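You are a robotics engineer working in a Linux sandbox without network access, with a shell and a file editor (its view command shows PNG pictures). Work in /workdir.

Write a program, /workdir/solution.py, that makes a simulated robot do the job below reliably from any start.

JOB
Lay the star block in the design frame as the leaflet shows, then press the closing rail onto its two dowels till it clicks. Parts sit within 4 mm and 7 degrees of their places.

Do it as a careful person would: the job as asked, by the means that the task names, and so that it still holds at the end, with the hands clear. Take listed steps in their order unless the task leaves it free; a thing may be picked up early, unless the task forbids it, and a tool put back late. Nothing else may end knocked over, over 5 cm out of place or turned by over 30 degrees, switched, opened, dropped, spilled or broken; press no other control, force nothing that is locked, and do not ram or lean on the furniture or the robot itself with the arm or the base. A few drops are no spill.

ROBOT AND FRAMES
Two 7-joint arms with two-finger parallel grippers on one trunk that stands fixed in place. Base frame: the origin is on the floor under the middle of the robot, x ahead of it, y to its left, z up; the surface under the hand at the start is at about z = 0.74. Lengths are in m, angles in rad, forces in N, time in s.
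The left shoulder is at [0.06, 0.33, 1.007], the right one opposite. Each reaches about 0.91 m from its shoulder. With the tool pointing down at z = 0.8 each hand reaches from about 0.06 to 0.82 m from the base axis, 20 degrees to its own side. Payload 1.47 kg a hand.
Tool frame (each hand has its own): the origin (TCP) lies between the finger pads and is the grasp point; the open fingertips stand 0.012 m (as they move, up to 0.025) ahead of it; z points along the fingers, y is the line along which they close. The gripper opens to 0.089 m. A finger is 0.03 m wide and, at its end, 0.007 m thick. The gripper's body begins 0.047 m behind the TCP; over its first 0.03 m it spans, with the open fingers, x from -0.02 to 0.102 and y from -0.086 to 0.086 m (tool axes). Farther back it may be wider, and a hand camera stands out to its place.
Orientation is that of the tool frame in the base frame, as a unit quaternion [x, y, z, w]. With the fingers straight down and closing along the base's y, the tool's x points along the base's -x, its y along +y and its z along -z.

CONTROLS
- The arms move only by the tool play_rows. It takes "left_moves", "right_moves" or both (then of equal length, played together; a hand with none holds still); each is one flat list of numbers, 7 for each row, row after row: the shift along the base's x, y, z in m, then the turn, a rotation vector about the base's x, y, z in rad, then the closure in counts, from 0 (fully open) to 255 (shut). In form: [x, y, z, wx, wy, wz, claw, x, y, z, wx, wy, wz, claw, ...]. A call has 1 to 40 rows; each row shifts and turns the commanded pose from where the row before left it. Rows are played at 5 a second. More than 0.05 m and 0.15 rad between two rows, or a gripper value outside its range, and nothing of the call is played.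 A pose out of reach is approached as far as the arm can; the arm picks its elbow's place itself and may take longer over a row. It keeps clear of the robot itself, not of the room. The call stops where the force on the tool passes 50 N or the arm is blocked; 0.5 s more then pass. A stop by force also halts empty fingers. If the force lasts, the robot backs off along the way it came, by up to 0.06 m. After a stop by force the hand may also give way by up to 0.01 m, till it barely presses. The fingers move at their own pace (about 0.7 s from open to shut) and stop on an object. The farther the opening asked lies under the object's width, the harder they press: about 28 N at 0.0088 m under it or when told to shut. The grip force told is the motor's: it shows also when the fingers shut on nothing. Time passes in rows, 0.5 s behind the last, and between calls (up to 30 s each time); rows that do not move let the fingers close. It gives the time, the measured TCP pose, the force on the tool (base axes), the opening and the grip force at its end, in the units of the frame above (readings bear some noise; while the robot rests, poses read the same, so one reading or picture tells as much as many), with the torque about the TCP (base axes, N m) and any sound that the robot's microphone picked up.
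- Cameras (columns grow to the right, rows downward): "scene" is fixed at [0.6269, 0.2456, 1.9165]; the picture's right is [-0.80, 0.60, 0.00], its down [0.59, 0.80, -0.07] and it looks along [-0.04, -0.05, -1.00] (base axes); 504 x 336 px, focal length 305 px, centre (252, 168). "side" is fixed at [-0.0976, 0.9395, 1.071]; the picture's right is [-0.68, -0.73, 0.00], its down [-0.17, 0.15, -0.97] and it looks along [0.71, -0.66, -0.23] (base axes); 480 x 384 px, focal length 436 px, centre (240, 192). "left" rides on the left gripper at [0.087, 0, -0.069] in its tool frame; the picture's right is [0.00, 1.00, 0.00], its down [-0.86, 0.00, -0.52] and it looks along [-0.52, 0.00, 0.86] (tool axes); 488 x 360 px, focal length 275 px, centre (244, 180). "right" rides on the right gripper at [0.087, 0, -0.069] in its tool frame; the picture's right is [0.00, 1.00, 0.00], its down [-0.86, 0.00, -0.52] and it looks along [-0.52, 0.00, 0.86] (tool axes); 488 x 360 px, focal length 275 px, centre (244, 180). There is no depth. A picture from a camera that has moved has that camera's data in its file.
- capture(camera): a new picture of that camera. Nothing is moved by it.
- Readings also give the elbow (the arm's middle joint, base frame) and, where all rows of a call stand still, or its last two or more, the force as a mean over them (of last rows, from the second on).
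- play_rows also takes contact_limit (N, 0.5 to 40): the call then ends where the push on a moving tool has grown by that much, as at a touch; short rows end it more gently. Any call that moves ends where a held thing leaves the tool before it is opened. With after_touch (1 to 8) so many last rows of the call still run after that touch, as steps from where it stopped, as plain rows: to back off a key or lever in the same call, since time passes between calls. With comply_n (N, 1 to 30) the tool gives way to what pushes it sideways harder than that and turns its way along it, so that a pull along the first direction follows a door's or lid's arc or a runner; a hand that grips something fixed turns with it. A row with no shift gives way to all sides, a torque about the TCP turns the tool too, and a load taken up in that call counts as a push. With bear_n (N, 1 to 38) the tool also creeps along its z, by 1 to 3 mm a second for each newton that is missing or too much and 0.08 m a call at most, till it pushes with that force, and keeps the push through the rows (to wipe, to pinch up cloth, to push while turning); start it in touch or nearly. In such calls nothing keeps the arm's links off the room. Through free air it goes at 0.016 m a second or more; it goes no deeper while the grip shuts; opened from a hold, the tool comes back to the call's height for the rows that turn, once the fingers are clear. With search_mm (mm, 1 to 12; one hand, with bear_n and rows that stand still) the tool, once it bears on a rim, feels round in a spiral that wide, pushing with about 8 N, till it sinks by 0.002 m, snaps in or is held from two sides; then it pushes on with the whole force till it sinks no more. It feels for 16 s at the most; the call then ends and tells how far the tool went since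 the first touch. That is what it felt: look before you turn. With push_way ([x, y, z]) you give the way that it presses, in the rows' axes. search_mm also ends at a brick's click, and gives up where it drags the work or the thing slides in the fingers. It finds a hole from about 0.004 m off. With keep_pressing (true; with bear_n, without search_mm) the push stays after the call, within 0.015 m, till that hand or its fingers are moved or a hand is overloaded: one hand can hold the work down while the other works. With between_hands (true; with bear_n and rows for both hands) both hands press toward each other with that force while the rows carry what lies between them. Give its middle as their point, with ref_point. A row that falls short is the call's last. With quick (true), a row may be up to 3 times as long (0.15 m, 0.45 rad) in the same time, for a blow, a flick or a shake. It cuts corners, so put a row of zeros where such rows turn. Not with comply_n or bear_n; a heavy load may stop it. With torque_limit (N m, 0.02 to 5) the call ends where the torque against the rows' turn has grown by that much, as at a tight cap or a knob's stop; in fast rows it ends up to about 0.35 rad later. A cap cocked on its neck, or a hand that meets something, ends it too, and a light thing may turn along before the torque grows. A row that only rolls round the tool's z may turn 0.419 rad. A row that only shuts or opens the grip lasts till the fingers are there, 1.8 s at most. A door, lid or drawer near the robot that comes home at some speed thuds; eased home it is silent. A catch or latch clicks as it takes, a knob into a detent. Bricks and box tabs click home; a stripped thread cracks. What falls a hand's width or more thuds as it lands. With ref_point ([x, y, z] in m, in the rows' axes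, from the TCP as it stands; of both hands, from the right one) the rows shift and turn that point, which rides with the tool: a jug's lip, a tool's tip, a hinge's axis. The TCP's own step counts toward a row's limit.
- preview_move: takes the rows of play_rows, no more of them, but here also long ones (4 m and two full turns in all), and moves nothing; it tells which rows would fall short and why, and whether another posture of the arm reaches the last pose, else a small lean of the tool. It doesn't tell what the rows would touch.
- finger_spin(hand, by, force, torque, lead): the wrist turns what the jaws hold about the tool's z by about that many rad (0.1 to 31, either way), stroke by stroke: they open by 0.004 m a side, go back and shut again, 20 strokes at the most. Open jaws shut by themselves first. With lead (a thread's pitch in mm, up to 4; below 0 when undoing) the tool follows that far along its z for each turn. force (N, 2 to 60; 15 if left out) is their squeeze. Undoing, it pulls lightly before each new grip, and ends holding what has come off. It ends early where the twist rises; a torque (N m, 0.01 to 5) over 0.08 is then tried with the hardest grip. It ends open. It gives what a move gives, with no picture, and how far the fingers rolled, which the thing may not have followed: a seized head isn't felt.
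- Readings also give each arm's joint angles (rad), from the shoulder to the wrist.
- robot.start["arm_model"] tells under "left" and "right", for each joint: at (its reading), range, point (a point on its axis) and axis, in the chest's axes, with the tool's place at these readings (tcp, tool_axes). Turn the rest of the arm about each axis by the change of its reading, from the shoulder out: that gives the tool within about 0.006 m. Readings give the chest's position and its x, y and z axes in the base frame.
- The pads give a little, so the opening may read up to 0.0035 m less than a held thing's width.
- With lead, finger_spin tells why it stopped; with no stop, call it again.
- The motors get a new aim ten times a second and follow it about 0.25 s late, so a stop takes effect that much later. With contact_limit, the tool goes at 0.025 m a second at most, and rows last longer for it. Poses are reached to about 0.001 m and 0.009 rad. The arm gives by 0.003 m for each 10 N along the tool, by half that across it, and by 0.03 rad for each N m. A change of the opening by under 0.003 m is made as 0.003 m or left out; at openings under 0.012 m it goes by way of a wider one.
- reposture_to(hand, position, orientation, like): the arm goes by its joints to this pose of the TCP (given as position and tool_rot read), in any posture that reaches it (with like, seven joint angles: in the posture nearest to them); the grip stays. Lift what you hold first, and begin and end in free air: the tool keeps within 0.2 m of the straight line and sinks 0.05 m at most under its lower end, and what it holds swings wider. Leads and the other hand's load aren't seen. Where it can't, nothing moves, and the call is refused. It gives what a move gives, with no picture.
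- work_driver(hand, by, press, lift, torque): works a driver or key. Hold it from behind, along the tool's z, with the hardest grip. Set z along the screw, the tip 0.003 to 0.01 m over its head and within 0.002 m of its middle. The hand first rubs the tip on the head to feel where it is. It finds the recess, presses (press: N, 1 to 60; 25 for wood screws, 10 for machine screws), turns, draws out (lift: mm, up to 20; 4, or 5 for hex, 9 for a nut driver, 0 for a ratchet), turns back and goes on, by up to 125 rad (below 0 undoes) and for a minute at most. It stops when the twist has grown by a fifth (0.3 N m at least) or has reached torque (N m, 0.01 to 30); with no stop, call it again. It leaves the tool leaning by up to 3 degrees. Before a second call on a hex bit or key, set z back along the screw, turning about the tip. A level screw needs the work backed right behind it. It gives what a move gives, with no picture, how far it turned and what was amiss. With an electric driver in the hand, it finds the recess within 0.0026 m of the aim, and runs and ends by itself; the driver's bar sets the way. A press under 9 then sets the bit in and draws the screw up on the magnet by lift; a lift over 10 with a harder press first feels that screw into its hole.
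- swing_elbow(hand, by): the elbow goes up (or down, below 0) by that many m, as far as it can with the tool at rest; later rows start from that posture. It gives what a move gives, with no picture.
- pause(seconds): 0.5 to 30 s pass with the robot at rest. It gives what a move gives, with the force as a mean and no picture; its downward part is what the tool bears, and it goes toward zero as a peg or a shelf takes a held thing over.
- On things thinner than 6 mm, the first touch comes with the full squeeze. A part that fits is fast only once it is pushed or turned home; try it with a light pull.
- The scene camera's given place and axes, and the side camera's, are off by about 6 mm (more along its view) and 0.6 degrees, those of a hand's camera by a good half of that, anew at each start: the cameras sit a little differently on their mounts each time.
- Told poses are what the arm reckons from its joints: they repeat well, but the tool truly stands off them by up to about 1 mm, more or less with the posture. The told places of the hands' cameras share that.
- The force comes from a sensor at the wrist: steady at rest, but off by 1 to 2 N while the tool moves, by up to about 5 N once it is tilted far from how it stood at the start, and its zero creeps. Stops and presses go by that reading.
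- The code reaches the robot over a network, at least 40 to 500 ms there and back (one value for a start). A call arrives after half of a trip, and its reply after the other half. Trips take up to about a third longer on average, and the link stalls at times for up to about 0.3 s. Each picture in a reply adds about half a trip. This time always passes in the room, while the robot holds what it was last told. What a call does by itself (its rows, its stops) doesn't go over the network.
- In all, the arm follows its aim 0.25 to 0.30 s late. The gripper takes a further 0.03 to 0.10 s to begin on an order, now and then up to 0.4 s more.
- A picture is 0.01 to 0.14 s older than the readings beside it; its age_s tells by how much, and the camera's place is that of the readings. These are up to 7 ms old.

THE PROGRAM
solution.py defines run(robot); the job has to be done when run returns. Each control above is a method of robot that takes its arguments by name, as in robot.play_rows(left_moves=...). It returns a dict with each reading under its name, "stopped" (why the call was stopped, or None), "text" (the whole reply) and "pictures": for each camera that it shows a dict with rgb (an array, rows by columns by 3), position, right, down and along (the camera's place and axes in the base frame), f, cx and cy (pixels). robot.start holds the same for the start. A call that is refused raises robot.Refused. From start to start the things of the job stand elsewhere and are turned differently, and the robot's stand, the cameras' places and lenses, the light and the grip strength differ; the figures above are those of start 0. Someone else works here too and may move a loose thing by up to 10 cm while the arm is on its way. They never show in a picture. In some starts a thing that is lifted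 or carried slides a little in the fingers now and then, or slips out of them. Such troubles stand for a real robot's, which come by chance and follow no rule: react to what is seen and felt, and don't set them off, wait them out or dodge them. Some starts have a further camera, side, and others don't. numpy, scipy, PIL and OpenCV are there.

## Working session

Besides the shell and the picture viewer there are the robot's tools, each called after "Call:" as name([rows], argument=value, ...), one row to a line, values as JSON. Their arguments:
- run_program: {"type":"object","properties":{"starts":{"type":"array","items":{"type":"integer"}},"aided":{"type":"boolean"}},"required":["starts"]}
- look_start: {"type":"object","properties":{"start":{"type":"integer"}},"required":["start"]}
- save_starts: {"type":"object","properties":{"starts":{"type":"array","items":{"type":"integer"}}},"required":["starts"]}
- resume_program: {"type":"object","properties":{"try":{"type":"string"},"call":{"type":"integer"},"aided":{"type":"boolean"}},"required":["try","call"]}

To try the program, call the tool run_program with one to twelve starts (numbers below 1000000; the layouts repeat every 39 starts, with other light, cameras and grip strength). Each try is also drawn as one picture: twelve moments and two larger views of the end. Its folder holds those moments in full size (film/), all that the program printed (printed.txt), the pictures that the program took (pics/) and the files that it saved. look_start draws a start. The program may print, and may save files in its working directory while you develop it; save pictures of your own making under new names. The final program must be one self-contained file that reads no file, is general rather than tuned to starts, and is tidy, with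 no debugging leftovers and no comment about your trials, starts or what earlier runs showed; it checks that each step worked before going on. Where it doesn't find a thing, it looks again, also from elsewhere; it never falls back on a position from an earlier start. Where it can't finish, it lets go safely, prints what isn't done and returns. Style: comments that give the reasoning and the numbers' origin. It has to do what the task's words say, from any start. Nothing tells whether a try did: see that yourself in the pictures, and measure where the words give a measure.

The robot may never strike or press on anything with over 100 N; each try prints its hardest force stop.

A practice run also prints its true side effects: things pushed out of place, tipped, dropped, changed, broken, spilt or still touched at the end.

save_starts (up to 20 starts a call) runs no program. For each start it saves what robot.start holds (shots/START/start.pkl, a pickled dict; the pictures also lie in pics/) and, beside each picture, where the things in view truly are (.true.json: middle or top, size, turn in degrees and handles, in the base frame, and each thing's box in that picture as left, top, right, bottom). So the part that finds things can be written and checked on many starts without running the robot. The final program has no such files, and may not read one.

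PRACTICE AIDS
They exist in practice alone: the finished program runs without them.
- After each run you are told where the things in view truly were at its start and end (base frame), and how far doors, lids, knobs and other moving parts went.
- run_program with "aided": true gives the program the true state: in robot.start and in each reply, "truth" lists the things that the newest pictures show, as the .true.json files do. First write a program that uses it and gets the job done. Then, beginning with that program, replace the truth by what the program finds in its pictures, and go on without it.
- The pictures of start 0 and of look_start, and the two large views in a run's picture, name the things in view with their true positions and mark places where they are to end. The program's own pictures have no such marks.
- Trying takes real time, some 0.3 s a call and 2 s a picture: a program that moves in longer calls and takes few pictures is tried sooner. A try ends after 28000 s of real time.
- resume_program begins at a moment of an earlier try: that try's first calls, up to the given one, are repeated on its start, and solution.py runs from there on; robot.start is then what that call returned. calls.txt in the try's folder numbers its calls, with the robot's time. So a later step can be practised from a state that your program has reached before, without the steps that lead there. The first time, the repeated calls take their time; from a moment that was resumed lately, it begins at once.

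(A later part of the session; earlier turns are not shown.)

```bash
cd /workdir && cat src/d_arm.py src/e_plan.py
```

```text
# ---------------------------------------------------------------- the arms

class Setback(Exception):
    """A step did not go as planned; the job has to look again."""


FULL_OPENING = 0.0888
STRETCH_LIMIT = 0.642     # of 0.649 m from shoulder to wrist with a straight elbow
TWIST_LIMIT = 155 * DEG   # the last joint ends at 175 degrees
HOVER, CLOSE = 0.09, 0.03   # the hand looks from this far behind a grasp
STILL = [np.zeros(6)] * 2   # rows that let the arm catch up with its aim
PLAY_TO_PICK, PLAY_TO_LEAVE = 16 * MM, 7 * MM   # the opening, over the width of what is gripped


def grip_width(kind):
    return RAIL_WIDTH if kind == "rail" else 2 * KNOB_RADIUS


def tool_axes(heading, pitch=0.0):
    """Fingers down, with the camera toward heading; pitch leans the fingers that way."""
    return rot_z(heading) @ np.diag([1.0, -1.0, -1.0]) @ rot([0, pitch, 0])


class Arm:
    def __init__(self, robot, side):
        self.robot, self.side = robot, side
        self.sign = 1 if side == "left" else -1
        self.shoulder = np.add(robot.start["chest position"], robot.start["arm_model"][side]["point"][0])
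        rest = np.array([0.33, 0.56 * self.sign, 1.05])   # high up, out of the other arm's way
        self.rest, self.rest_joints = Pose(rest, tool_axes(self.bearing(rest))), None
        self.mount, self.table_colour = Pose(), None
        self.bias = None   # once calibrated: how much this arm reckons the frame off its common place
        self.closure, self.sounds = 0, []
        self.load = self.held = None   # the kind of thing in the fingers, and its pose in the tool frame
        self.origin = None             # where that thing lay
        self.stuck = False
        self.read(robot.start)

    def listen(self, reply):
        self.sounds += [line for line in reply["text"].splitlines() if line.startswith("heard")]
        return reply

    def read(self, reply):
        own = {key[len(self.side) + 1:]: value for key, value in reply.items() if key.startswith(self.side)}
        self.pose = Pose(own["position"], Rotation.from_quat(own["tool_rot"]).as_matrix())
        self.opening, self.force, self.joints = own["width"], np.array(own["ft_force"]), own["joint angles"]
        return self.listen(reply)

    def look(self):
        picture = self.listen(self.robot.capture(camera=self.side))["pictures"][self.side]
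        view = View(picture, self.pose, self.mount, self.opening, self.table_colour)
        if self.table_colour is None:
            self.table_colour = view.table_colour
        return view

    def bearing(self, point):
        return np.arctan2(point[1] - self.shoulder[1], point[0] - self.shoulder[0])

    def twist(self, pose):
        """About the last joint's angle: 0 with the camera on the side away from the shoulder."""
        return wrap(pose.yaw - self.bearing(pose.p))

    def stretch(self, pose):
        """From shoulder to wrist. By the arm model, the wrist is 0.247 m behind the TCP and 0.076 m aside."""
        to_hand = pose.backed(0.247).p - self.shoulder
        along = to_hand @ pose.R[:, 2]
        return np.hypot(along, np.sqrt(to_hand @ to_hand - along ** 2) - 0.076)

    def reaches(self, pose):
        return self.stretch(pose) < STRETCH_LIMIT and abs(self.twist(pose)) < TWIST_LIMIT

    def flipped(self):
        """Near the trunk the wrist may bend through straight; beyond that, reach and twist are not as reckoned here."""
        return self.joints[5] < 0

    def hovers_over(self, grip):
        return self.pose.near(grip.backed(HOVER), 0.03, 12 * DEG)

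    def viewpoint(self, point, distance, twist=0.0, pitch=CAMERA_PITCH):
        """A tool pose that shows a point just above the picture's middle, or the nearest in reach."""
        R = tool_axes(self.bearing(point) + twist, pitch)
        pose = Pose(point - R @ CAMERA(distance * unit([0, -0.1, 1])), R)
        while self.stretch(pose) > STRETCH_LIMIT - 0.015:
            pose = pose.shifted(0.01 * unit((self.shoulder - pose.p) * [1, 1, 0]))
        return pose

    def way(self, start, goal, step=0.045):
        """Poses a row apart (0.05 m and 0.15 rad at most), turning the way round that the last joint allows."""
        joint = self.sign * self.joints[6]
        twist = joint + wrap(self.twist(start) - joint)
        turn = self.twist(goal) - twist + wrap(self.bearing(goal.p) - self.bearing(start.p))
        lean = rotvec(rot_z(-turn) @ goal.R @ start.R.T)
        rows = int(max(np.linalg.norm(goal.p - start.p) / step, np.hypot(turn, np.linalg.norm(lean)) / 0.14)) + 1
        return [Pose(start.p + t * (goal.p - start.p), rot_z(t * turn) @ rot(t * lean) @ start.R)
                for t in np.arange(rows + 1) / rows]

    def send(self, rows, **options):
        """Plays rows of shift and turn, and gives the reason for a stop, if there was one."""
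        moves = [float(number) for row in rows[:40] for number in (*row, self.closure)]
        return self.read(self.robot.play_rows(**{self.side + "_moves": moves}, **options))["stopped"]

    def play(self, rows, **options):
        """Tells whether the rows ran to their end. Any stop but a touch that was asked for is a setback."""
        stopped = self.send(rows, **options)
        if stopped and "as much as was asked" not in stopped:
            raise Setback(stopped)
        return not stopped

    def glide(self, goal, step=0.045, **options):
        way = self.way(self.pose, goal, step)
        rows = [(*(b.p - a.p), *rotvec(b.R @ a.R.T)) for a, b in zip(way, way[1:])]
        return self.play(rows + STILL, **options)

    def move(self, goal):
        """Through free air. A long way takes more than one call."""
        for _ in range(3):
            self.glide(goal)
            if self.pose.near(goal, 3 * MM, 2 * DEG):
                return
        self.stuck = True
        raise Setback(f"the {self.side} hand fell short of its aim")

    def feel(self, goal, force, step=2 * MM):
        """Toward goal until something pushes back with force. The stop comes 0.25 s late, hence short rows."""
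        return self.glide(goal, step, contact_limit=force)

    def set_opening(self, opening, now=False):
        """Takes effect with the next move, or now, with the arm at rest."""
        self.closure = round(255 * (1 - opening / FULL_OPENING))
        if now:
            self.play(STILL)

    def holds(self):
        """The pads give, so the opening may read 3.5 mm under the width."""
        return self.load is not None and abs(self.opening - grip_width(self.load)) < 4 * MM

    def release(self):
        """Opens just enough to stay clear of the neighbours, and draws the fingers out lengthwise."""
        self.load = None
        self.set_opening(min(self.opening + PLAY_TO_LEAVE, FULL_OPENING), now=True)
        self.move(self.pose.backed(HOVER))

    def park(self):
        """The elbow wanders from move to move, which costs reach; at rest it is put back as it first was there."""
        if not self.pose.near(self.rest, 0.02, 0.2):
            with contextlib.suppress(Setback):   # then the way by the joints below gets it there
                self.move(self.rest)
        wandered = self.rest_joints and np.abs(np.subtract(self.joints, self.rest_joints)).max() > 0.7
        if wandered or not self.pose.near(self.rest, 0.02, 0.2):
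            posture = {"like": self.rest_joints} if self.rest_joints else {}
            self.read(self.robot.reposture_to(hand=self.side, position=self.rest.p.tolist(), **posture,
                                              orientation=Rotation.from_matrix(self.rest.R).as_quat().tolist()))
        self.rest_joints, self.stuck = self.rest_joints or list(self.joints), False


# ---------------------------------------------------------------- choosing a grasp

CARRY_Z = FLOOR_Z + KNOB_TOP + 0.012   # a load's underside clears the laid knobs at this height


class Grasp:
    """Tool poses on a thing, with the fingertips' lowest edge at height over its underside.

    The fingers lean by pitch toward heading; the more they lean, the nearer to their lower
    corner they take it. With roll they come down leaning sideways (pick), until the lower
    finger stands on the table 2.5 mm beside the rail, and then roll that into line (hold).
    """

    def __init__(self, kind, cost, height, heading, pitch, ahead=0.0, roll=0.0):
        R, tip, place = tool_axes(0, pitch), fingertip(0.018), flat(0, 0, 0, heading) * flat(ahead, 0, 0, 0)
        touch, lowest = R @ [-0.012 * min(1, pitch / (40 * DEG)), 0, tip], R @ [-0.015, 0, tip]
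        self.pick = self.hold = place * Pose([-touch[0], 0, height - lowest[2]], R)
        self.cost, self.roll, self.opening = cost, roll, grip_width(kind) + PLAY_TO_PICK
        if roll:
            self.opening -= 4 * MM   # or the upper finger would stand too high
            half, R = self.opening / 2, rot([roll, 0, 0]) @ R
            tips = [0, np.sign(roll) * (half * np.cos(roll) - RAIL_WIDTH / 2 - 2.5 * MM), (half + 7 * MM) * abs(np.sin(roll))]
            self.pick = place * Pose(tips, R).backed(fingertip(self.opening))


def grasps(kind):
    """Upright fingers are best, but leaning them outward adds up to 0.18 m of reach."""
    pitches = np.array([15, 25, 35, 45, 55, 62]) * DEG
    if kind != "rail":
        return [Grasp(kind, pitch ** 2 + 2 * ramp(pitch, 45 * DEG, 62 * DEG), PATCH_THICK + 3.5 * MM, heading, pitch)
                for heading in np.arange(0, 360, 15) * DEG for pitch in (5 * DEG, *pitches)]
    # Off its middle, so that the camera sees one end, and best above the patches beside its place.
    places = [(20 * abs(ahead - 0.04), heading, ahead)
              for heading in (0, np.pi) for ahead in (0.04, 0.065, 0.09, -0.05, -0.075)]
    straight = [Grasp(kind, cost + 4 * pitch ** 2 + 100 * (8 * MM - height), height, heading, pitch, ahead)
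                for cost, heading, ahead in places for pitch in (0, *pitches) for height in (8 * MM, 4 * MM)]
    # A far rail that lies crosswise is only reached with the fingers leaning sideways.
    rolled = [Grasp(kind, cost + 1.5 + 15 * roll ** 2, 4 * MM, heading, 0, ahead, side * roll)
              for cost, heading, ahead in places for roll in np.arange(8, 31, 3) * DEG for side in (1, -1)]
    return straight + rolled


def box_points(xs, ys, zs):
    return np.array([[x, s * y, z] for x in xs for y in ys for z in zs for s in (1, -1)])


def hand_points(opening):
    """Points on the fingers, close enough together to meet a knob, and on the palm and the camera."""
    tip, inner = fingertip(opening), opening / 2
    return np.r_[box_points(np.linspace(-0.015, 0.015, 5), (inner, inner + 7 * MM), tip - np.array([0, 0.009, 0.018])),
                 box_points((-0.016, 0, 0.016), (inner + 12 * MM,), tip - np.array([0.02, 0.035])),
                 box_points((-0.02, 0.02), (0, 0.035, 0.07), (-0.047, -0.077)),
                 box_points((-0.045, 0.045), (0, 0.045), (-0.09, -0.15, -0.22)),
                 box_points((0.06, 0.105), (0, 0.04), (-0.047, -0.11))]


def crowding(points, obstacles):
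    """A cost for coming within 8 mm of the (shape, pose) obstacles, and within 30 mm of the leaflet."""
    cost = 0.0
    for shape, pose in obstacles:
        local = pose.inv()(points)
        if shape is LEAFLET:   # it is placed to about 15 mm
            cost += (max(0.03 - shape.distance(local).min(), 0) / 0.012) ** 2
        elif np.linalg.norm(local, axis=1).min() < shape.radius + 0.03:
            gap = shape.distance(local).min()
            cost += ramp(gap, 8 * MM, 0) ** 2 + 20 * ramp(gap, MM, -4 * MM)
    return cost


def strain(arm, grip, lift):
    """A cost for nearing the arm's limits at a tool pose, behind it and over it; infinite beyond them.

    Under a stretch of 0.2 m the elbow is folded flat.
    """
    stretches = [arm.stretch(pose) for pose in (grip, grip.backed(HOVER), grip.raised(lift))]
    twist = abs(arm.twist(grip))
    if max(stretches) > STRETCH_LIMIT - 0.003 or twist > TWIST_LIMIT - 12 * DEG:
        return np.inf
    return (0.5 * ramp(max(stretches), 0.58, STRETCH_LIMIT) ** 2 + 3 * ramp(min(stretches), 0.29, 0.17) ** 2
            + 0.4 * (twist / (120 * DEG)) ** 4)


class Plan:
    """One hand takes a thing, at the tool pose grip, and leaves it at goal, at the tool pose drop."""

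    def __init__(self, cost, arm, thing, grasp, goal):
        self.cost, self.arm, self.thing, self.grasp, self.goal = cost, arm, thing, grasp, goal
        self.grip, self.drop = thing.pose * grasp.pick, goal * grasp.hold


def choose_plan(arms, thing, goals, obstacles, failed):
    """The cheapest way for one hand to take a thing to one of the (cost, pose) goals, or None.

    failed lists tool poses at which something went wrong; others are preferred.
    """
    plans = []
    for arm, grasp in itertools.product(arms, grasps(thing.kind)):
        grip = thing.pose * grasp.pick
        cost = grasp.cost + strain(arm, grip, CARRY_Z - thing.pose.p[2])
        if cost < np.inf:
            cost += 0.15 * (not arm.hovers_over(grip))   # staying saves a second look
            plans += [Plan(cost + more + strain(arm, goal * grasp.hold, CARRY_Z - goal.p[2]), arm, thing, grasp, goal)
                      for more, goal in goals]
    best, limit = None, 25   # beyond that the hand would run into something
    for plan in sorted(plans, key=lambda plan: plan.cost):
        if plan.cost >= limit:
            break
        for tool, opening in ((plan.grip, plan.grasp.opening), (plan.drop, grip_width(thing.kind) + PLAY_TO_LEAVE)):
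            points = hand_points(opening)
            plan.cost += crowding(np.concatenate([tool.backed(back)(points) for back in (0, 0.012, CLOSE)]), obstacles)
            plan.cost += 0.7 * sum(tool.near(pose, 0.02, 35 * DEG) for pose in failed)
        if plan.cost < limit:
            best, limit = plan, plan.cost
    return best
```

```bash
cd /workdir && cat src/f_job.py
```

```text
# ---------------------------------------------------------------- the job

STEPS = SLOTS + [("rail", RAIL_PLACE)]
RAIL_STEP = len(SLOTS)
KINDS = ("blue", "yellow", "red", "white", "rail")
# From 0.44 m up, views of these points cover what the left and the right hand can reach.
SURVEY = ([(0.42, 0.22), (0.50, 0.60), (0.72, 0.40)], [(0.42, -0.22), (0.75, -0.18)])


def apart(a, b):
    return np.linalg.norm(a.p[:2] - b.p[:2])


def cheapest(plans):
    return min(filter(None, plans), key=lambda plan: plan.cost, default=None)


def in_place(step, pose):
    """The job allows 4 mm and 7 degrees; 1 mm and 2 degrees of that are left for the camera's error."""
    kind, slot = STEPS[step]
    shape = SHAPES[kind]
    pose = shape.turned_like(pose, slot)
    middle = np.r_[shape.outline.mean(0), 0]
    shift = np.linalg.norm((pose(middle) - slot(middle))[:2])
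    clear_of_rail = kind == "rail" or footprint(shape, pose)[:, 0].min() > DOWEL_X + RAIL_WIDTH / 2
    return shift < 3 * MM and abs(wrap(pose.yaw - slot.yaw)) < 5 * DEG and clear_of_rail


def aim_for(step):
    """Patches go about 1 mm toward the walls, which leaves room for the later ones and the rail."""
    kind, slot = STEPS[step]
    row, column = np.round(slot.p[:2] / CELL)
    return slot if kind == "rail" else slot.shifted(np.array([1.1 - 0.4 * row, 0.6 * column, 0]) * MM)


class Job:
    def __init__(self, robot):
        self.arms = [Arm(robot, side) for side in ("left", "right")]
        self.troubles = (Setback, robot.Refused)
        self.frame = self.leaflet = None
        self.views, self.surveys = [], 0   # the last survey's pictures
        self.loose = []    # fits of the things that still lie about
        self.laid = {}     # for each step that is done, the thing's pose in the frame
        self.failed = []   # tool poses tried in vain for the present step
        self.lost = True   # something is not where it was thought to be, which calls for a survey
        self.presses = 0

    # ------------------------------------------------------------ what is where

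    def laid_things(self, frame, but=None):
        """(shape, pose) pairs; like the frame below, 1 mm low so as not to hide a neighbour's edge."""
        return [(SHAPES[STEPS[step][0]], frame * pose.raised(-MM)) for step, pose in self.laid.items() if step != but]

    def fixtures(self):
        return [(FRAME, self.frame.raised(-MM)), (LEAFLET, self.leaflet * LEAFLET_AXES), *self.laid_things(self.frame)]

    def obstacles(self, but):
        return self.fixtures() + [(SHAPES[thing.kind], thing.pose) for thing in self.loose if thing is not but]

    def on_frame(self, thing):
        return np.abs(self.frame.inv()(thing.pose.p)[:2]).max() < OUTER + 0.01

    def is_laid(self, thing):
        """Compared in the picture, where an error of depth doesn't count."""
        pivot, view = SHAPES[thing.kind].pivot, thing.view
        return any(np.linalg.norm(view.project((self.frame * pose)(pivot)) - view.project(thing.pose(pivot)))
                   < 0.014 * view.pixels_per_metre(thing.pose.p)
                   for step, pose in self.laid.items() if STEPS[step][0] == thing.kind)

    def grounded(self, found):
        """Depth is the least sure part of a fit, most of all on the narrow rail. But nothing
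        lies under the table top, and away from the frame the rail lies on a board at the highest."""
        z, sight = found.pose.p[2], found.pose.p - found.view.camera.p
        highest = TABLE_Z + BOARD_THICK if found.kind == "rail" and not self.on_frame(found) else np.inf
        found.pose = found.pose.shifted(sight / sight[2] * (np.clip(z, TABLE_Z, highest) - z))
        return found

    def note(self, found):
        """A new sighting replaces older ones of the same thing."""
        self.loose = [old for old in self.loose
                      if old.kind != found.kind or apart(old.pose, found.pose) > 0.6 * SHAPES[old.kind].radius]
        if not self.is_laid(found):
            self.loose.append(found)

    def notice(self, view, middle, half):
        """Forgets loose things that this view shows to be gone, and notes those around middle."""
        fixtures = self.fixtures()

        def gone(thing):
            face = thing.pose(SHAPES[thing.kind].face)
            return view.sees(face, fixtures).mean() > 0.7 and view.likeness(thing.kind, face, fixtures) < 0.3

        self.loose = [thing for thing in self.loose if not gone(thing)]
        for kind in KINDS:
            for found in find_things(view, kind, middle, half, self.frame, fixtures):
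                self.note(self.grounded(found))

    def free_spots(self, kind, yaw, count):
        """(cost, pose) on the best places of bare table where a thing can wait; best turned to yaw."""
        shape, obstacles, spots = SHAPES[kind], self.obstacles(None), []
        for x, y in np.mgrid[0.31:0.47:0.05, -0.2:0.41:0.05].reshape(2, -1).T:   # near the robot, so in easy reach
            spot = flat(x, y, TABLE_Z, yaw)
            area = spot(shape.face * [1.3, 1.3, 0])
            bare = max(view.likeness("table", area) for view in self.views)
            crowd = sum(crowding(area + offset, obstacles) for offset in ring(0.02))
            spots.append((10 * (1 - bare) + crowd + 2 * np.hypot(x - 0.39, y - 0.05), spot))
        turns = (0,) if shape is RAIL else (0, 45 * DEG, -45 * DEG, 90 * DEG, -90 * DEG, np.pi)
        return [(cost + 0.4 * abs(turn), pose) for cost, spot in sorted(spots, key=lambda pair: pair[0])[:count]
                for turn in turns for pose in shape.turns(spot * flat(0, 0, 0, turn))]

    # ------------------------------------------------------------ getting about

    def travel(self, arm, goal):
        """With the other arm parked. Where the straight way brushes the leaflet
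        or leaves the arm's reach, it is bent back toward the robot."""
        for other in self.arms:
            if other is not arm or arm.flipped():
                other.park()
        stops = [goal]
        if self.leaflet is not None:
            points = hand_points(arm.opening)
            if arm.load:
                points = np.r_[points, arm.held(SHAPES[arm.load].prisms[0].corners)]
            to_leaflet, inward = (self.leaflet * LEAFLET_AXES).inv(), self.leaflet.R[:, 0]

            def room(pose):
                clearance = LEAFLET.distance((to_leaflet * pose)(points)).min()
                return min(clearance - 0.03, STRETCH_LIMIT - arm.stretch(pose), 0)

            ends = (arm.pose, goal)
            for line in np.arange(max(end.p @ inward for end in ends), 0.25, -0.03):
                corners = [end.shifted(min(line - end.p @ inward, 0) * inward) for end in ends]
                if min(map(room, arm.way(*corners))) > min(map(room, ends)) - MM:
                    stops = [corner for corner, end in zip(corners, ends) if apart(corner, end) > MM] + [goal]
                    break
        for stop in stops:
            arm.move(stop)

    def look_at(self, arm, point, distance, *attitude):
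        self.travel(arm, arm.viewpoint(point, distance, *attitude))
        return arm.look()

    def nearest_arm(self, point):
        return min(self.arms, key=lambda arm: np.linalg.norm(point - arm.shoulder))

    # ------------------------------------------------------------ looking about

    def survey(self):
        """Looks over the whole table with shut fingers, from other places each time."""
        shift = ring(0.07)[self.surveys * 3 % 7]
        self.surveys += 1
        views = []
        for arm, points in zip(self.arms, SURVEY):
            arm.set_opening(0)
            views += [self.look_at(arm, np.r_[xy, TABLE_Z] + shift, 0.44) for xy in points]
        known = self.frame if self.laid else None
        fits = filter(None, (find_frame(view, view.camera.p, 0.4, known, self.laid_things) for view in views))
        found = max(fits, key=lambda f: f.support * min(len(f.points), 200), default=None)
        if found is None or found.support < 0.4:
            raise Setback("the design frame is not to be seen")
        if self.frame is None or not found.pose.near(self.frame, 0.015, 4 * DEG):
            self.frame = flat(*found.pose.p[:2], FLOOR_Z, found.pose.yaw)
        self.leaflet = find_leaflet(views, self.frame)
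        self.views, self.loose, self.lost = views, [], False
        for view in views:
            self.notice(view, view.camera.p, 0.4)

    def calibrate(self, arm):
        """A camera sits about 4 mm off its told place. Seen from several sides, the frame shows which way."""
        arm.set_opening(FULL_OPENING)
        attitudes = np.array([(-110, 0), (-30, 30), (20, 0), (110, 0)]) * DEG
        views = [self.look_at(arm, self.frame.p, 0.26, *attitude) for attitude in attitudes]
        frame = self.frame
        for _ in range(2):
            fits = [f for f in (fit_frame(view, frame) for view in views) if f.support > 0.5 and len(f.points) > 50]
            if len(fits) < 3:
                self.lost = True
                raise Setback("the design frame is not where it was")
            mount, frame, worst = camera_mount(fits)
            for view in views:
                view.camera = view.told * mount
        if worst > 3 * MM:
            raise Setback("the views of the design frame disagree")
        # Each arm errs by about 1 mm in its own way; much more than that, and the frame has been moved.
        if all(other.bias is None for other in self.arms) or not frame.near(self.frame, 6 * MM, 1.5 * DEG):
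            self.frame = frame
        arm.mount, arm.bias = mount, frame.p - self.frame.p

    def track_frame(self, arm, view):
        """The frame's pose in this view. A narrow search can't jump to a neighbouring
        edge; a wide one counts only if it fits clearly better, as after a shove."""
        def contents(frame):
            load = [(SHAPES[arm.load], view.tool * arm.held)] if arm.load else []
            return load + self.laid_things(frame)

        guess = self.frame.shifted(arm.bias)
        found = fit(view, "frame", guess, (1.5, 1.5, 1, 0.2, 0.2, 0.4), contents(guess), 1.2 * MM)
        searches = (lambda: fit_frame(view, guess, contents(guess)),
                    lambda: find_frame(view, guess.p, 0.15, guess, contents))
        for search in searches:
            wide = search() if found.support < 0.65 else None
            if wide and wide.support > max(found.support + 0.15, 0.6) and len(wide.points) > 60:
                found = wide
                self.frame = flat(*(wide.pose.p - arm.bias)[:2], self.frame.p[2], wide.pose.yaw)
        if found.support < 0.4:
            self.lost = True
            raise Setback("the design frame is not where it was")
        return found.pose

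    def check_laid(self, view, frame, step):
        """Whether the view shows this step's thing in its place; its pose is kept if so."""
        kind = STEPS[step][0]
        others = [(FRAME, frame.raised(-MM)), *self.laid_things(frame, step)]
        guess = frame * self.laid[step]
        found = best_fit(view, kind, [guess], (5, 5, 0.7, 1, 1, 8), others, 4 * MM)
        pose = frame.inv() * found.pose
        good = found.support > 0.55 and found.colour > 0.7 and found.share > 0.3 and in_place(step, pose)
        if good:
            self.laid[step] = flat(*pose.p[:2], 0, pose.yaw)
        return good

    def inspect(self):
        """Looks the frame over from above. What three views fail to show in its place counts as not laid."""
        arm, doubted = self.nearest_arm(self.frame.p), set(self.laid)
        arm.set_opening(FULL_OPENING)
        for twist in (0, 70 * DEG, -70 * DEG):
            view = self.look_at(arm, self.frame.p, 0.26, twist, 20 * DEG)
            frame = self.track_frame(arm, view)
            doubted = {step for step in doubted if not self.check_laid(view, frame, step)}
            if not doubted:
                break
        for step in doubted:
            del self.laid[step]
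        self.notice(view, self.frame.p, 0.2)

    # ------------------------------------------------------------ taking

    def plan(self, step, things):
        """The best way to bring one of the things to its place, or first to where it is easier to take."""
        kind, slot = STEPS[step]
        place = self.frame * slot

        def best(things, goals):
            return cheapest(choose_plan(self.arms, t, goals(t.kind), self.obstacles(t), self.failed) for t in things)

        direct = best([t for t in things if t.kind == kind], lambda kind: [(0, p) for p in SHAPES[kind].turns(place)])
        if direct and direct.cost < 3.5:
            return direct
        # A way round by the table takes a second pick, and has to be clearly better.
        return cheapest([direct, best(things, lambda kind: [
            (cost + 2 + 0.5 * len(self.failed), spot) for cost, spot in self.free_spots(kind, place.yaw, 3)])])

    def approach(self, step):
        """Brings a hand over a thing for this step, and gives the plan once it has seen it from there."""
        kind, view = STEPS[step][0], None
        for _ in range(6):
            # Whatever lies astray in the frame has to go first.
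            things = [t for t in self.loose if self.on_frame(t)] or [t for t in self.loose if t.kind == kind]
            plan = (self.plan(step, [t for t in things if t.view is view]) if view else None) or self.plan(step, things)
            if plan is None:
                self.lost = True
                raise Setback(f"no {kind} part is to be seen within reach")
            arm = plan.arm
            if plan.thing.view is view and arm.hovers_over(plan.grip):
                return plan
            arm.set_opening(plan.grasp.opening)
            self.travel(arm, plan.grip.backed(HOVER))
            view = arm.look()
            self.loose.remove(plan.thing)
            self.notice(view, plan.thing.pose.p, 0.14)
        raise Setback(f"the {kind} part is not where it was")

    def close_in(self, plan):
        """Takes a last look from just behind the grasp, and gives the thing's pose."""
        arm, thing, grasp = plan.arm, plan.thing, plan.grasp
        arm.set_opening(grasp.opening)
        for _ in range(3):
            aim = thing.pose * grasp.pick
            arm.move(aim.backed(CLOSE))
            thing = self.grounded(fit_loose(arm.look(), thing.kind, thing.pose, self.fixtures()))
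            if thing.score < 1.2 or thing.colour < 0.6 or not thing.pose.near(plan.thing.pose, 0.012, 20 * DEG):
                break
            if (thing.pose * grasp.pick).near(aim, 5 * MM, 10 * DEG):
                return thing.pose
        raise Setback(f"the {thing.kind} part has moved")

    def pick(self, plan):
        arm, kind, grasp = plan.arm, plan.thing.kind, plan.grasp
        lying = self.close_in(plan)
        grip = lying * grasp.pick
        if grasp.roll:
            # The lower finger rises by 2 mm as it closes; the arm, sprung by that much, makes up for it.
            arm.feel(grip.raised(-4 * MM), 3)
            arm.glide(arm.pose.raised(-2 * MM))
        elif not arm.feel(grip, 5, 3 * MM) and not arm.pose.near(grip, 3 * MM, 3 * DEG):
            raise Setback(f"the fingers met something on their way to the {kind} part")
        self.loose.remove(plan.thing)
        arm.load, arm.origin = kind, lying
        arm.held = grasp.hold.inv() if grasp.roll else arm.pose.inv() * lying
        arm.set_opening(0, now=True)
        if not arm.holds():
            raise Setback(f"the fingers missed the {kind} part")
        level = flat(*lying.p[:2], CARRY_Z, lying.yaw) * arm.held.inv()
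        arm.move(level if arm.reaches(level) and not grasp.roll else arm.pose.raised(CARRY_Z - lying.p[2]))
        self.check_load(arm)

    def check_load(self, arm):
        """A load may slide between the fingers, so its pose there is measured before each use."""
        if not arm.holds():
            raise Setback("the part slipped out of the fingers")
        view = arm.look()
        found = fit_held(view, arm.load, view.tool * arm.held)
        if found.score < 1.0 or found.colour < 0.35:   # the hand's shadow dulls the colour
            raise Setback("the part is not where it should be in the fingers")
        arm.held = view.tool.inv() * found.pose
        return view

    # ------------------------------------------------------------ putting

    def carry(self, arm, goal):
        self.travel(arm, goal.raised(CARRY_Z - goal.p[2]) * arm.held.inv())

    def set_down(self, arm, spot):
        kind = arm.load
        self.carry(arm, spot)
        arm.feel(spot.raised(-3 * MM) * arm.held.inv(), 3, 3 * MM)
        arm.release()
        self.notice(arm.look(), spot.p, SHAPES[kind].radius + 0.06)

    def sight(self, arm):
        """Measures load and frame in one picture, which cancels most of the arm's own error."""
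        return self.track_frame(arm, self.check_load(arm))

    def way_in(self, step):
        """Where to lower a patch: shifted toward free floor, if possible 3.5 mm from walls and neighbours."""
        kind, aim = STEPS[step][0], aim_for(step)
        if kind == "rail":
            return aim
        shifts = np.mgrid[-12:12.1:0.25, -12:12.1:0.25].reshape(2, -1).T * MM
        others = WALLS + [disc(DOWEL_RADIUS, *top[:2]) for top in DOWEL_TOPS]
        others += [footprint(shape, pose) for shape, pose in self.laid_things(Pose())]
        lack = [np.maximum(3.5 * MM - gaps(footprint(SHAPES[kind], aim), other, shifts), 0) for other in others]
        return aim.shifted(np.r_[shifts[(np.square(lack).sum(0) + 0.002 * (shifts ** 2).sum(1)).argmin()], 0])

    def hover(self, arm, frame, target):
        """Brings the load to a pose in the frame, measuring and correcting. Gives the frame as last seen."""
        for _ in range(3):
            arm.move(frame * target * arm.held.inv())
            frame = self.sight(arm)
            load, goal = arm.pose * arm.held, frame * target
            if apart(load, goal) < 0.9 * MM and load.near(goal, 2.5 * MM, 1.5 * DEG):
                break
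        return frame

    def lower(self, arm, frame, entry):
        """Lowers the load into the frame. If it meets an edge above the floor, it is lifted and aimed anew."""
        # The dowels rub in the rail's holes with about 4 N, and it stops short of the floor until it is pressed.
        rail = arm.load == "rail"
        above, force, floor = (DOWEL_HEIGHT + 4 * MM, 7, 4.5 * MM) if rail else (WALL_HEIGHT + 5 * MM, 3, 2.8 * MM)

        def is_down():
            return (frame.inv() * arm.pose * arm.held).p[2] < floor

        for nudge in ring(1.2 * MM)[[0, 0, 1, 3, 5]]:
            frame = self.hover(arm, frame, entry.shifted(nudge).raised(above))
            arm.feel(frame * entry.shifted(nudge).raised(-3 * MM) * arm.held.inv(), force, 1.5 * MM)
            if rail and not is_down():
                arm.send(STILL, bear_n=12, search_mm=4, push_way=[0, 0, -1])
            if is_down():
                return frame
        raise Setback(f"the {arm.load} part does not go into its place")

    def slide(self, arm, goal):
        """Moves a patch that has touched the floor level to its goal; neighbours that are in the way yield."""
        for lift in (0.5 * MM, 0, 0):
            load = arm.pose * arm.held
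            if not lift and apart(load, goal) < 0.6 * MM:
                break
            level = flat(*goal.p[:2], lift, goal.yaw) * flat(*load.p[:2], 0, load.yaw).inv()
            if not arm.feel(level * arm.pose, 3, MM):
                break

    def set_in(self, arm, step, goal):
        kind, slot = STEPS[step]
        turn = flat(0, 0, 0, SHAPES[kind].turned_like(slot, self.frame.inv() * goal).yaw - slot.yaw)
        entry = self.way_in(step) * turn
        self.carry(arm, self.frame * entry)
        frame = self.lower(arm, self.sight(arm), entry)
        if kind != "rail":
            self.slide(arm, frame * aim_for(step) * turn)
        arm.release()
        self.laid[step] = aim_for(step)
        view = arm.look()
        if not self.check_laid(view, self.track_frame(arm, view), step):
            self.inspect()
            if step not in self.laid:
                raise Setback(f"the {kind} part does not lie in its place")

    def lay(self, step):
        plan = self.approach(step)
        self.failed += [plan.grip, plan.drop]
        self.pick(plan)
        if plan.goal.p[2] < TABLE_Z + FLOOR_HEIGHT / 2:
            self.set_down(plan.arm, plan.goal)
        else:
            self.set_in(plan.arm, step, plan.goal)
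            self.failed = []

    # ------------------------------------------------------------ closing

    def clicked(self):
        return any(word in sound for arm in self.arms for sound in arm.sounds for word in ("snap", "click"))

    def press_rail(self):
        """The rail would slide in the pads, so shut fingertips press it: in the middle, then over each dowel."""
        along = (0, DOWEL_Y, -DOWEL_Y)[self.presses % 3]
        self.presses += 1
        top = self.frame * RAIL_PLACE * flat(along, 0, RAIL_HEIGHT + fingertip(0), 0)
        arm = self.nearest_arm(top.p)
        tool = min((Pose(top.p, tool_axes(turn.yaw)) for turn in RAIL.turns(top)), key=lambda p: abs(arm.twist(p)))
        arm.set_opening(0)
        self.travel(arm, tool.raised(0.04))
        arm.move(tool.raised(0.012))
        unloaded = arm.force
        arm.feel(tool.raised(-4 * MM), 4)
        for _ in range(25):
            push = arm.force - unloaded
            if self.clicked() or push[2] > 44:   # the robot stops by itself at 50 N
                break
            # 2 mm add about 4 N. The arm bows sideways under that, so it yields to the side force.
            arm.play([(*push[:2] / 6 * MM, -2 * MM, 0, 0, 0), np.zeros(6), np.zeros(6)])
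        arm.move(tool.raised(HOVER))
        if not self.clicked():
            raise Setback("the rail has not clicked")

    # ------------------------------------------------------------ the whole

    def missing(self):
        return [step for step in range(len(STEPS)) if step not in self.laid]

    def put_away(self, arm):
        """Sets a load down on bare table, or else where it came from."""
        lying = arm.pose * arm.held
        arm.move(arm.pose.raised(max(CARRY_Z - lying.p[2], 0)))
        yaw = self.frame.yaw + np.pi / 2 if arm.load == "rail" else lying.yaw
        spots = self.free_spots(arm.load, yaw, 25) + [(4, arm.origin)]
        points, obstacles = hand_points(arm.opening + PLAY_TO_LEAVE), self.obstacles(None)

        def cost(option):
            tool = option[1] * arm.held.inv()
            return option[0] + strain(arm, tool, 0.05) + crowding(tool(points), obstacles)

        self.set_down(arm, arm.origin if arm.stuck else min(spots, key=cost)[1])

    def free_hands(self):
        """Afterwards no hand holds or touches anything."""
        for arm in self.arms:
            if arm.holds():
                self.put_away(arm)
            elif arm.load or arm.pose.p[2] < CARRY_Z + 0.04:
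                arm.release()
                self.notice(arm.look(), arm.pose.p, 0.2)
            if arm.stuck:
                arm.park()

    def work(self):
        """Goes on from whatever is known to be done."""
        self.free_hands()
        if self.lost:
            self.survey()
        for arm in reversed(self.arms):
            if arm.bias is None:
                self.calibrate(arm)
        if self.laid or self.failed:
            self.inspect()
        for _ in range(2 * len(STEPS)):   # a part may have to be set down once for a better grasp
            if not self.missing():
                break
            self.lay(self.missing()[0])
            if self.missing() == [RAIL_STEP] and not self.failed:
                self.inspect()
        else:
            raise Setback("no grasp serves for the next part")
        if not self.clicked():
            self.press_rail()
        self.inspect()
        if self.missing():
            raise Setback("a part has left its place")

    def let_go(self):
        """Leaves both hands empty and at rest, whatever else fails."""
        with contextlib.suppress(*self.troubles):
            self.free_hands()
        for arm in self.arms:
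            with contextlib.suppress(*self.troubles):
                if arm.holds():   # nowhere to take it: straight down onto whatever is there
                    arm.feel(arm.pose.raised(TABLE_Z - (arm.pose * arm.held).p[2]), 3, 3 * MM)
                    arm.release()
                arm.park()

    def undone(self):
        parts = [f"{STEPS[step][0]} part (step {step + 1} of {len(STEPS)}) not laid" for step in self.missing()]
        return parts + ([] if self.clicked() else ["rail not clicked home"])


def run(robot):
    job = Job(robot)
    for _ in range(30):
        try:
            job.work()
            outcome = "Done: the star block is laid and the rail has clicked home."
            break
        except job.troubles as why:
            print(f"Looking again: {why}.")
    else:
        outcome = f"Not done: {'; '.join(job.undone()) or 'the finished block could not be checked'}."
    job.let_go()
    print(outcome)
```

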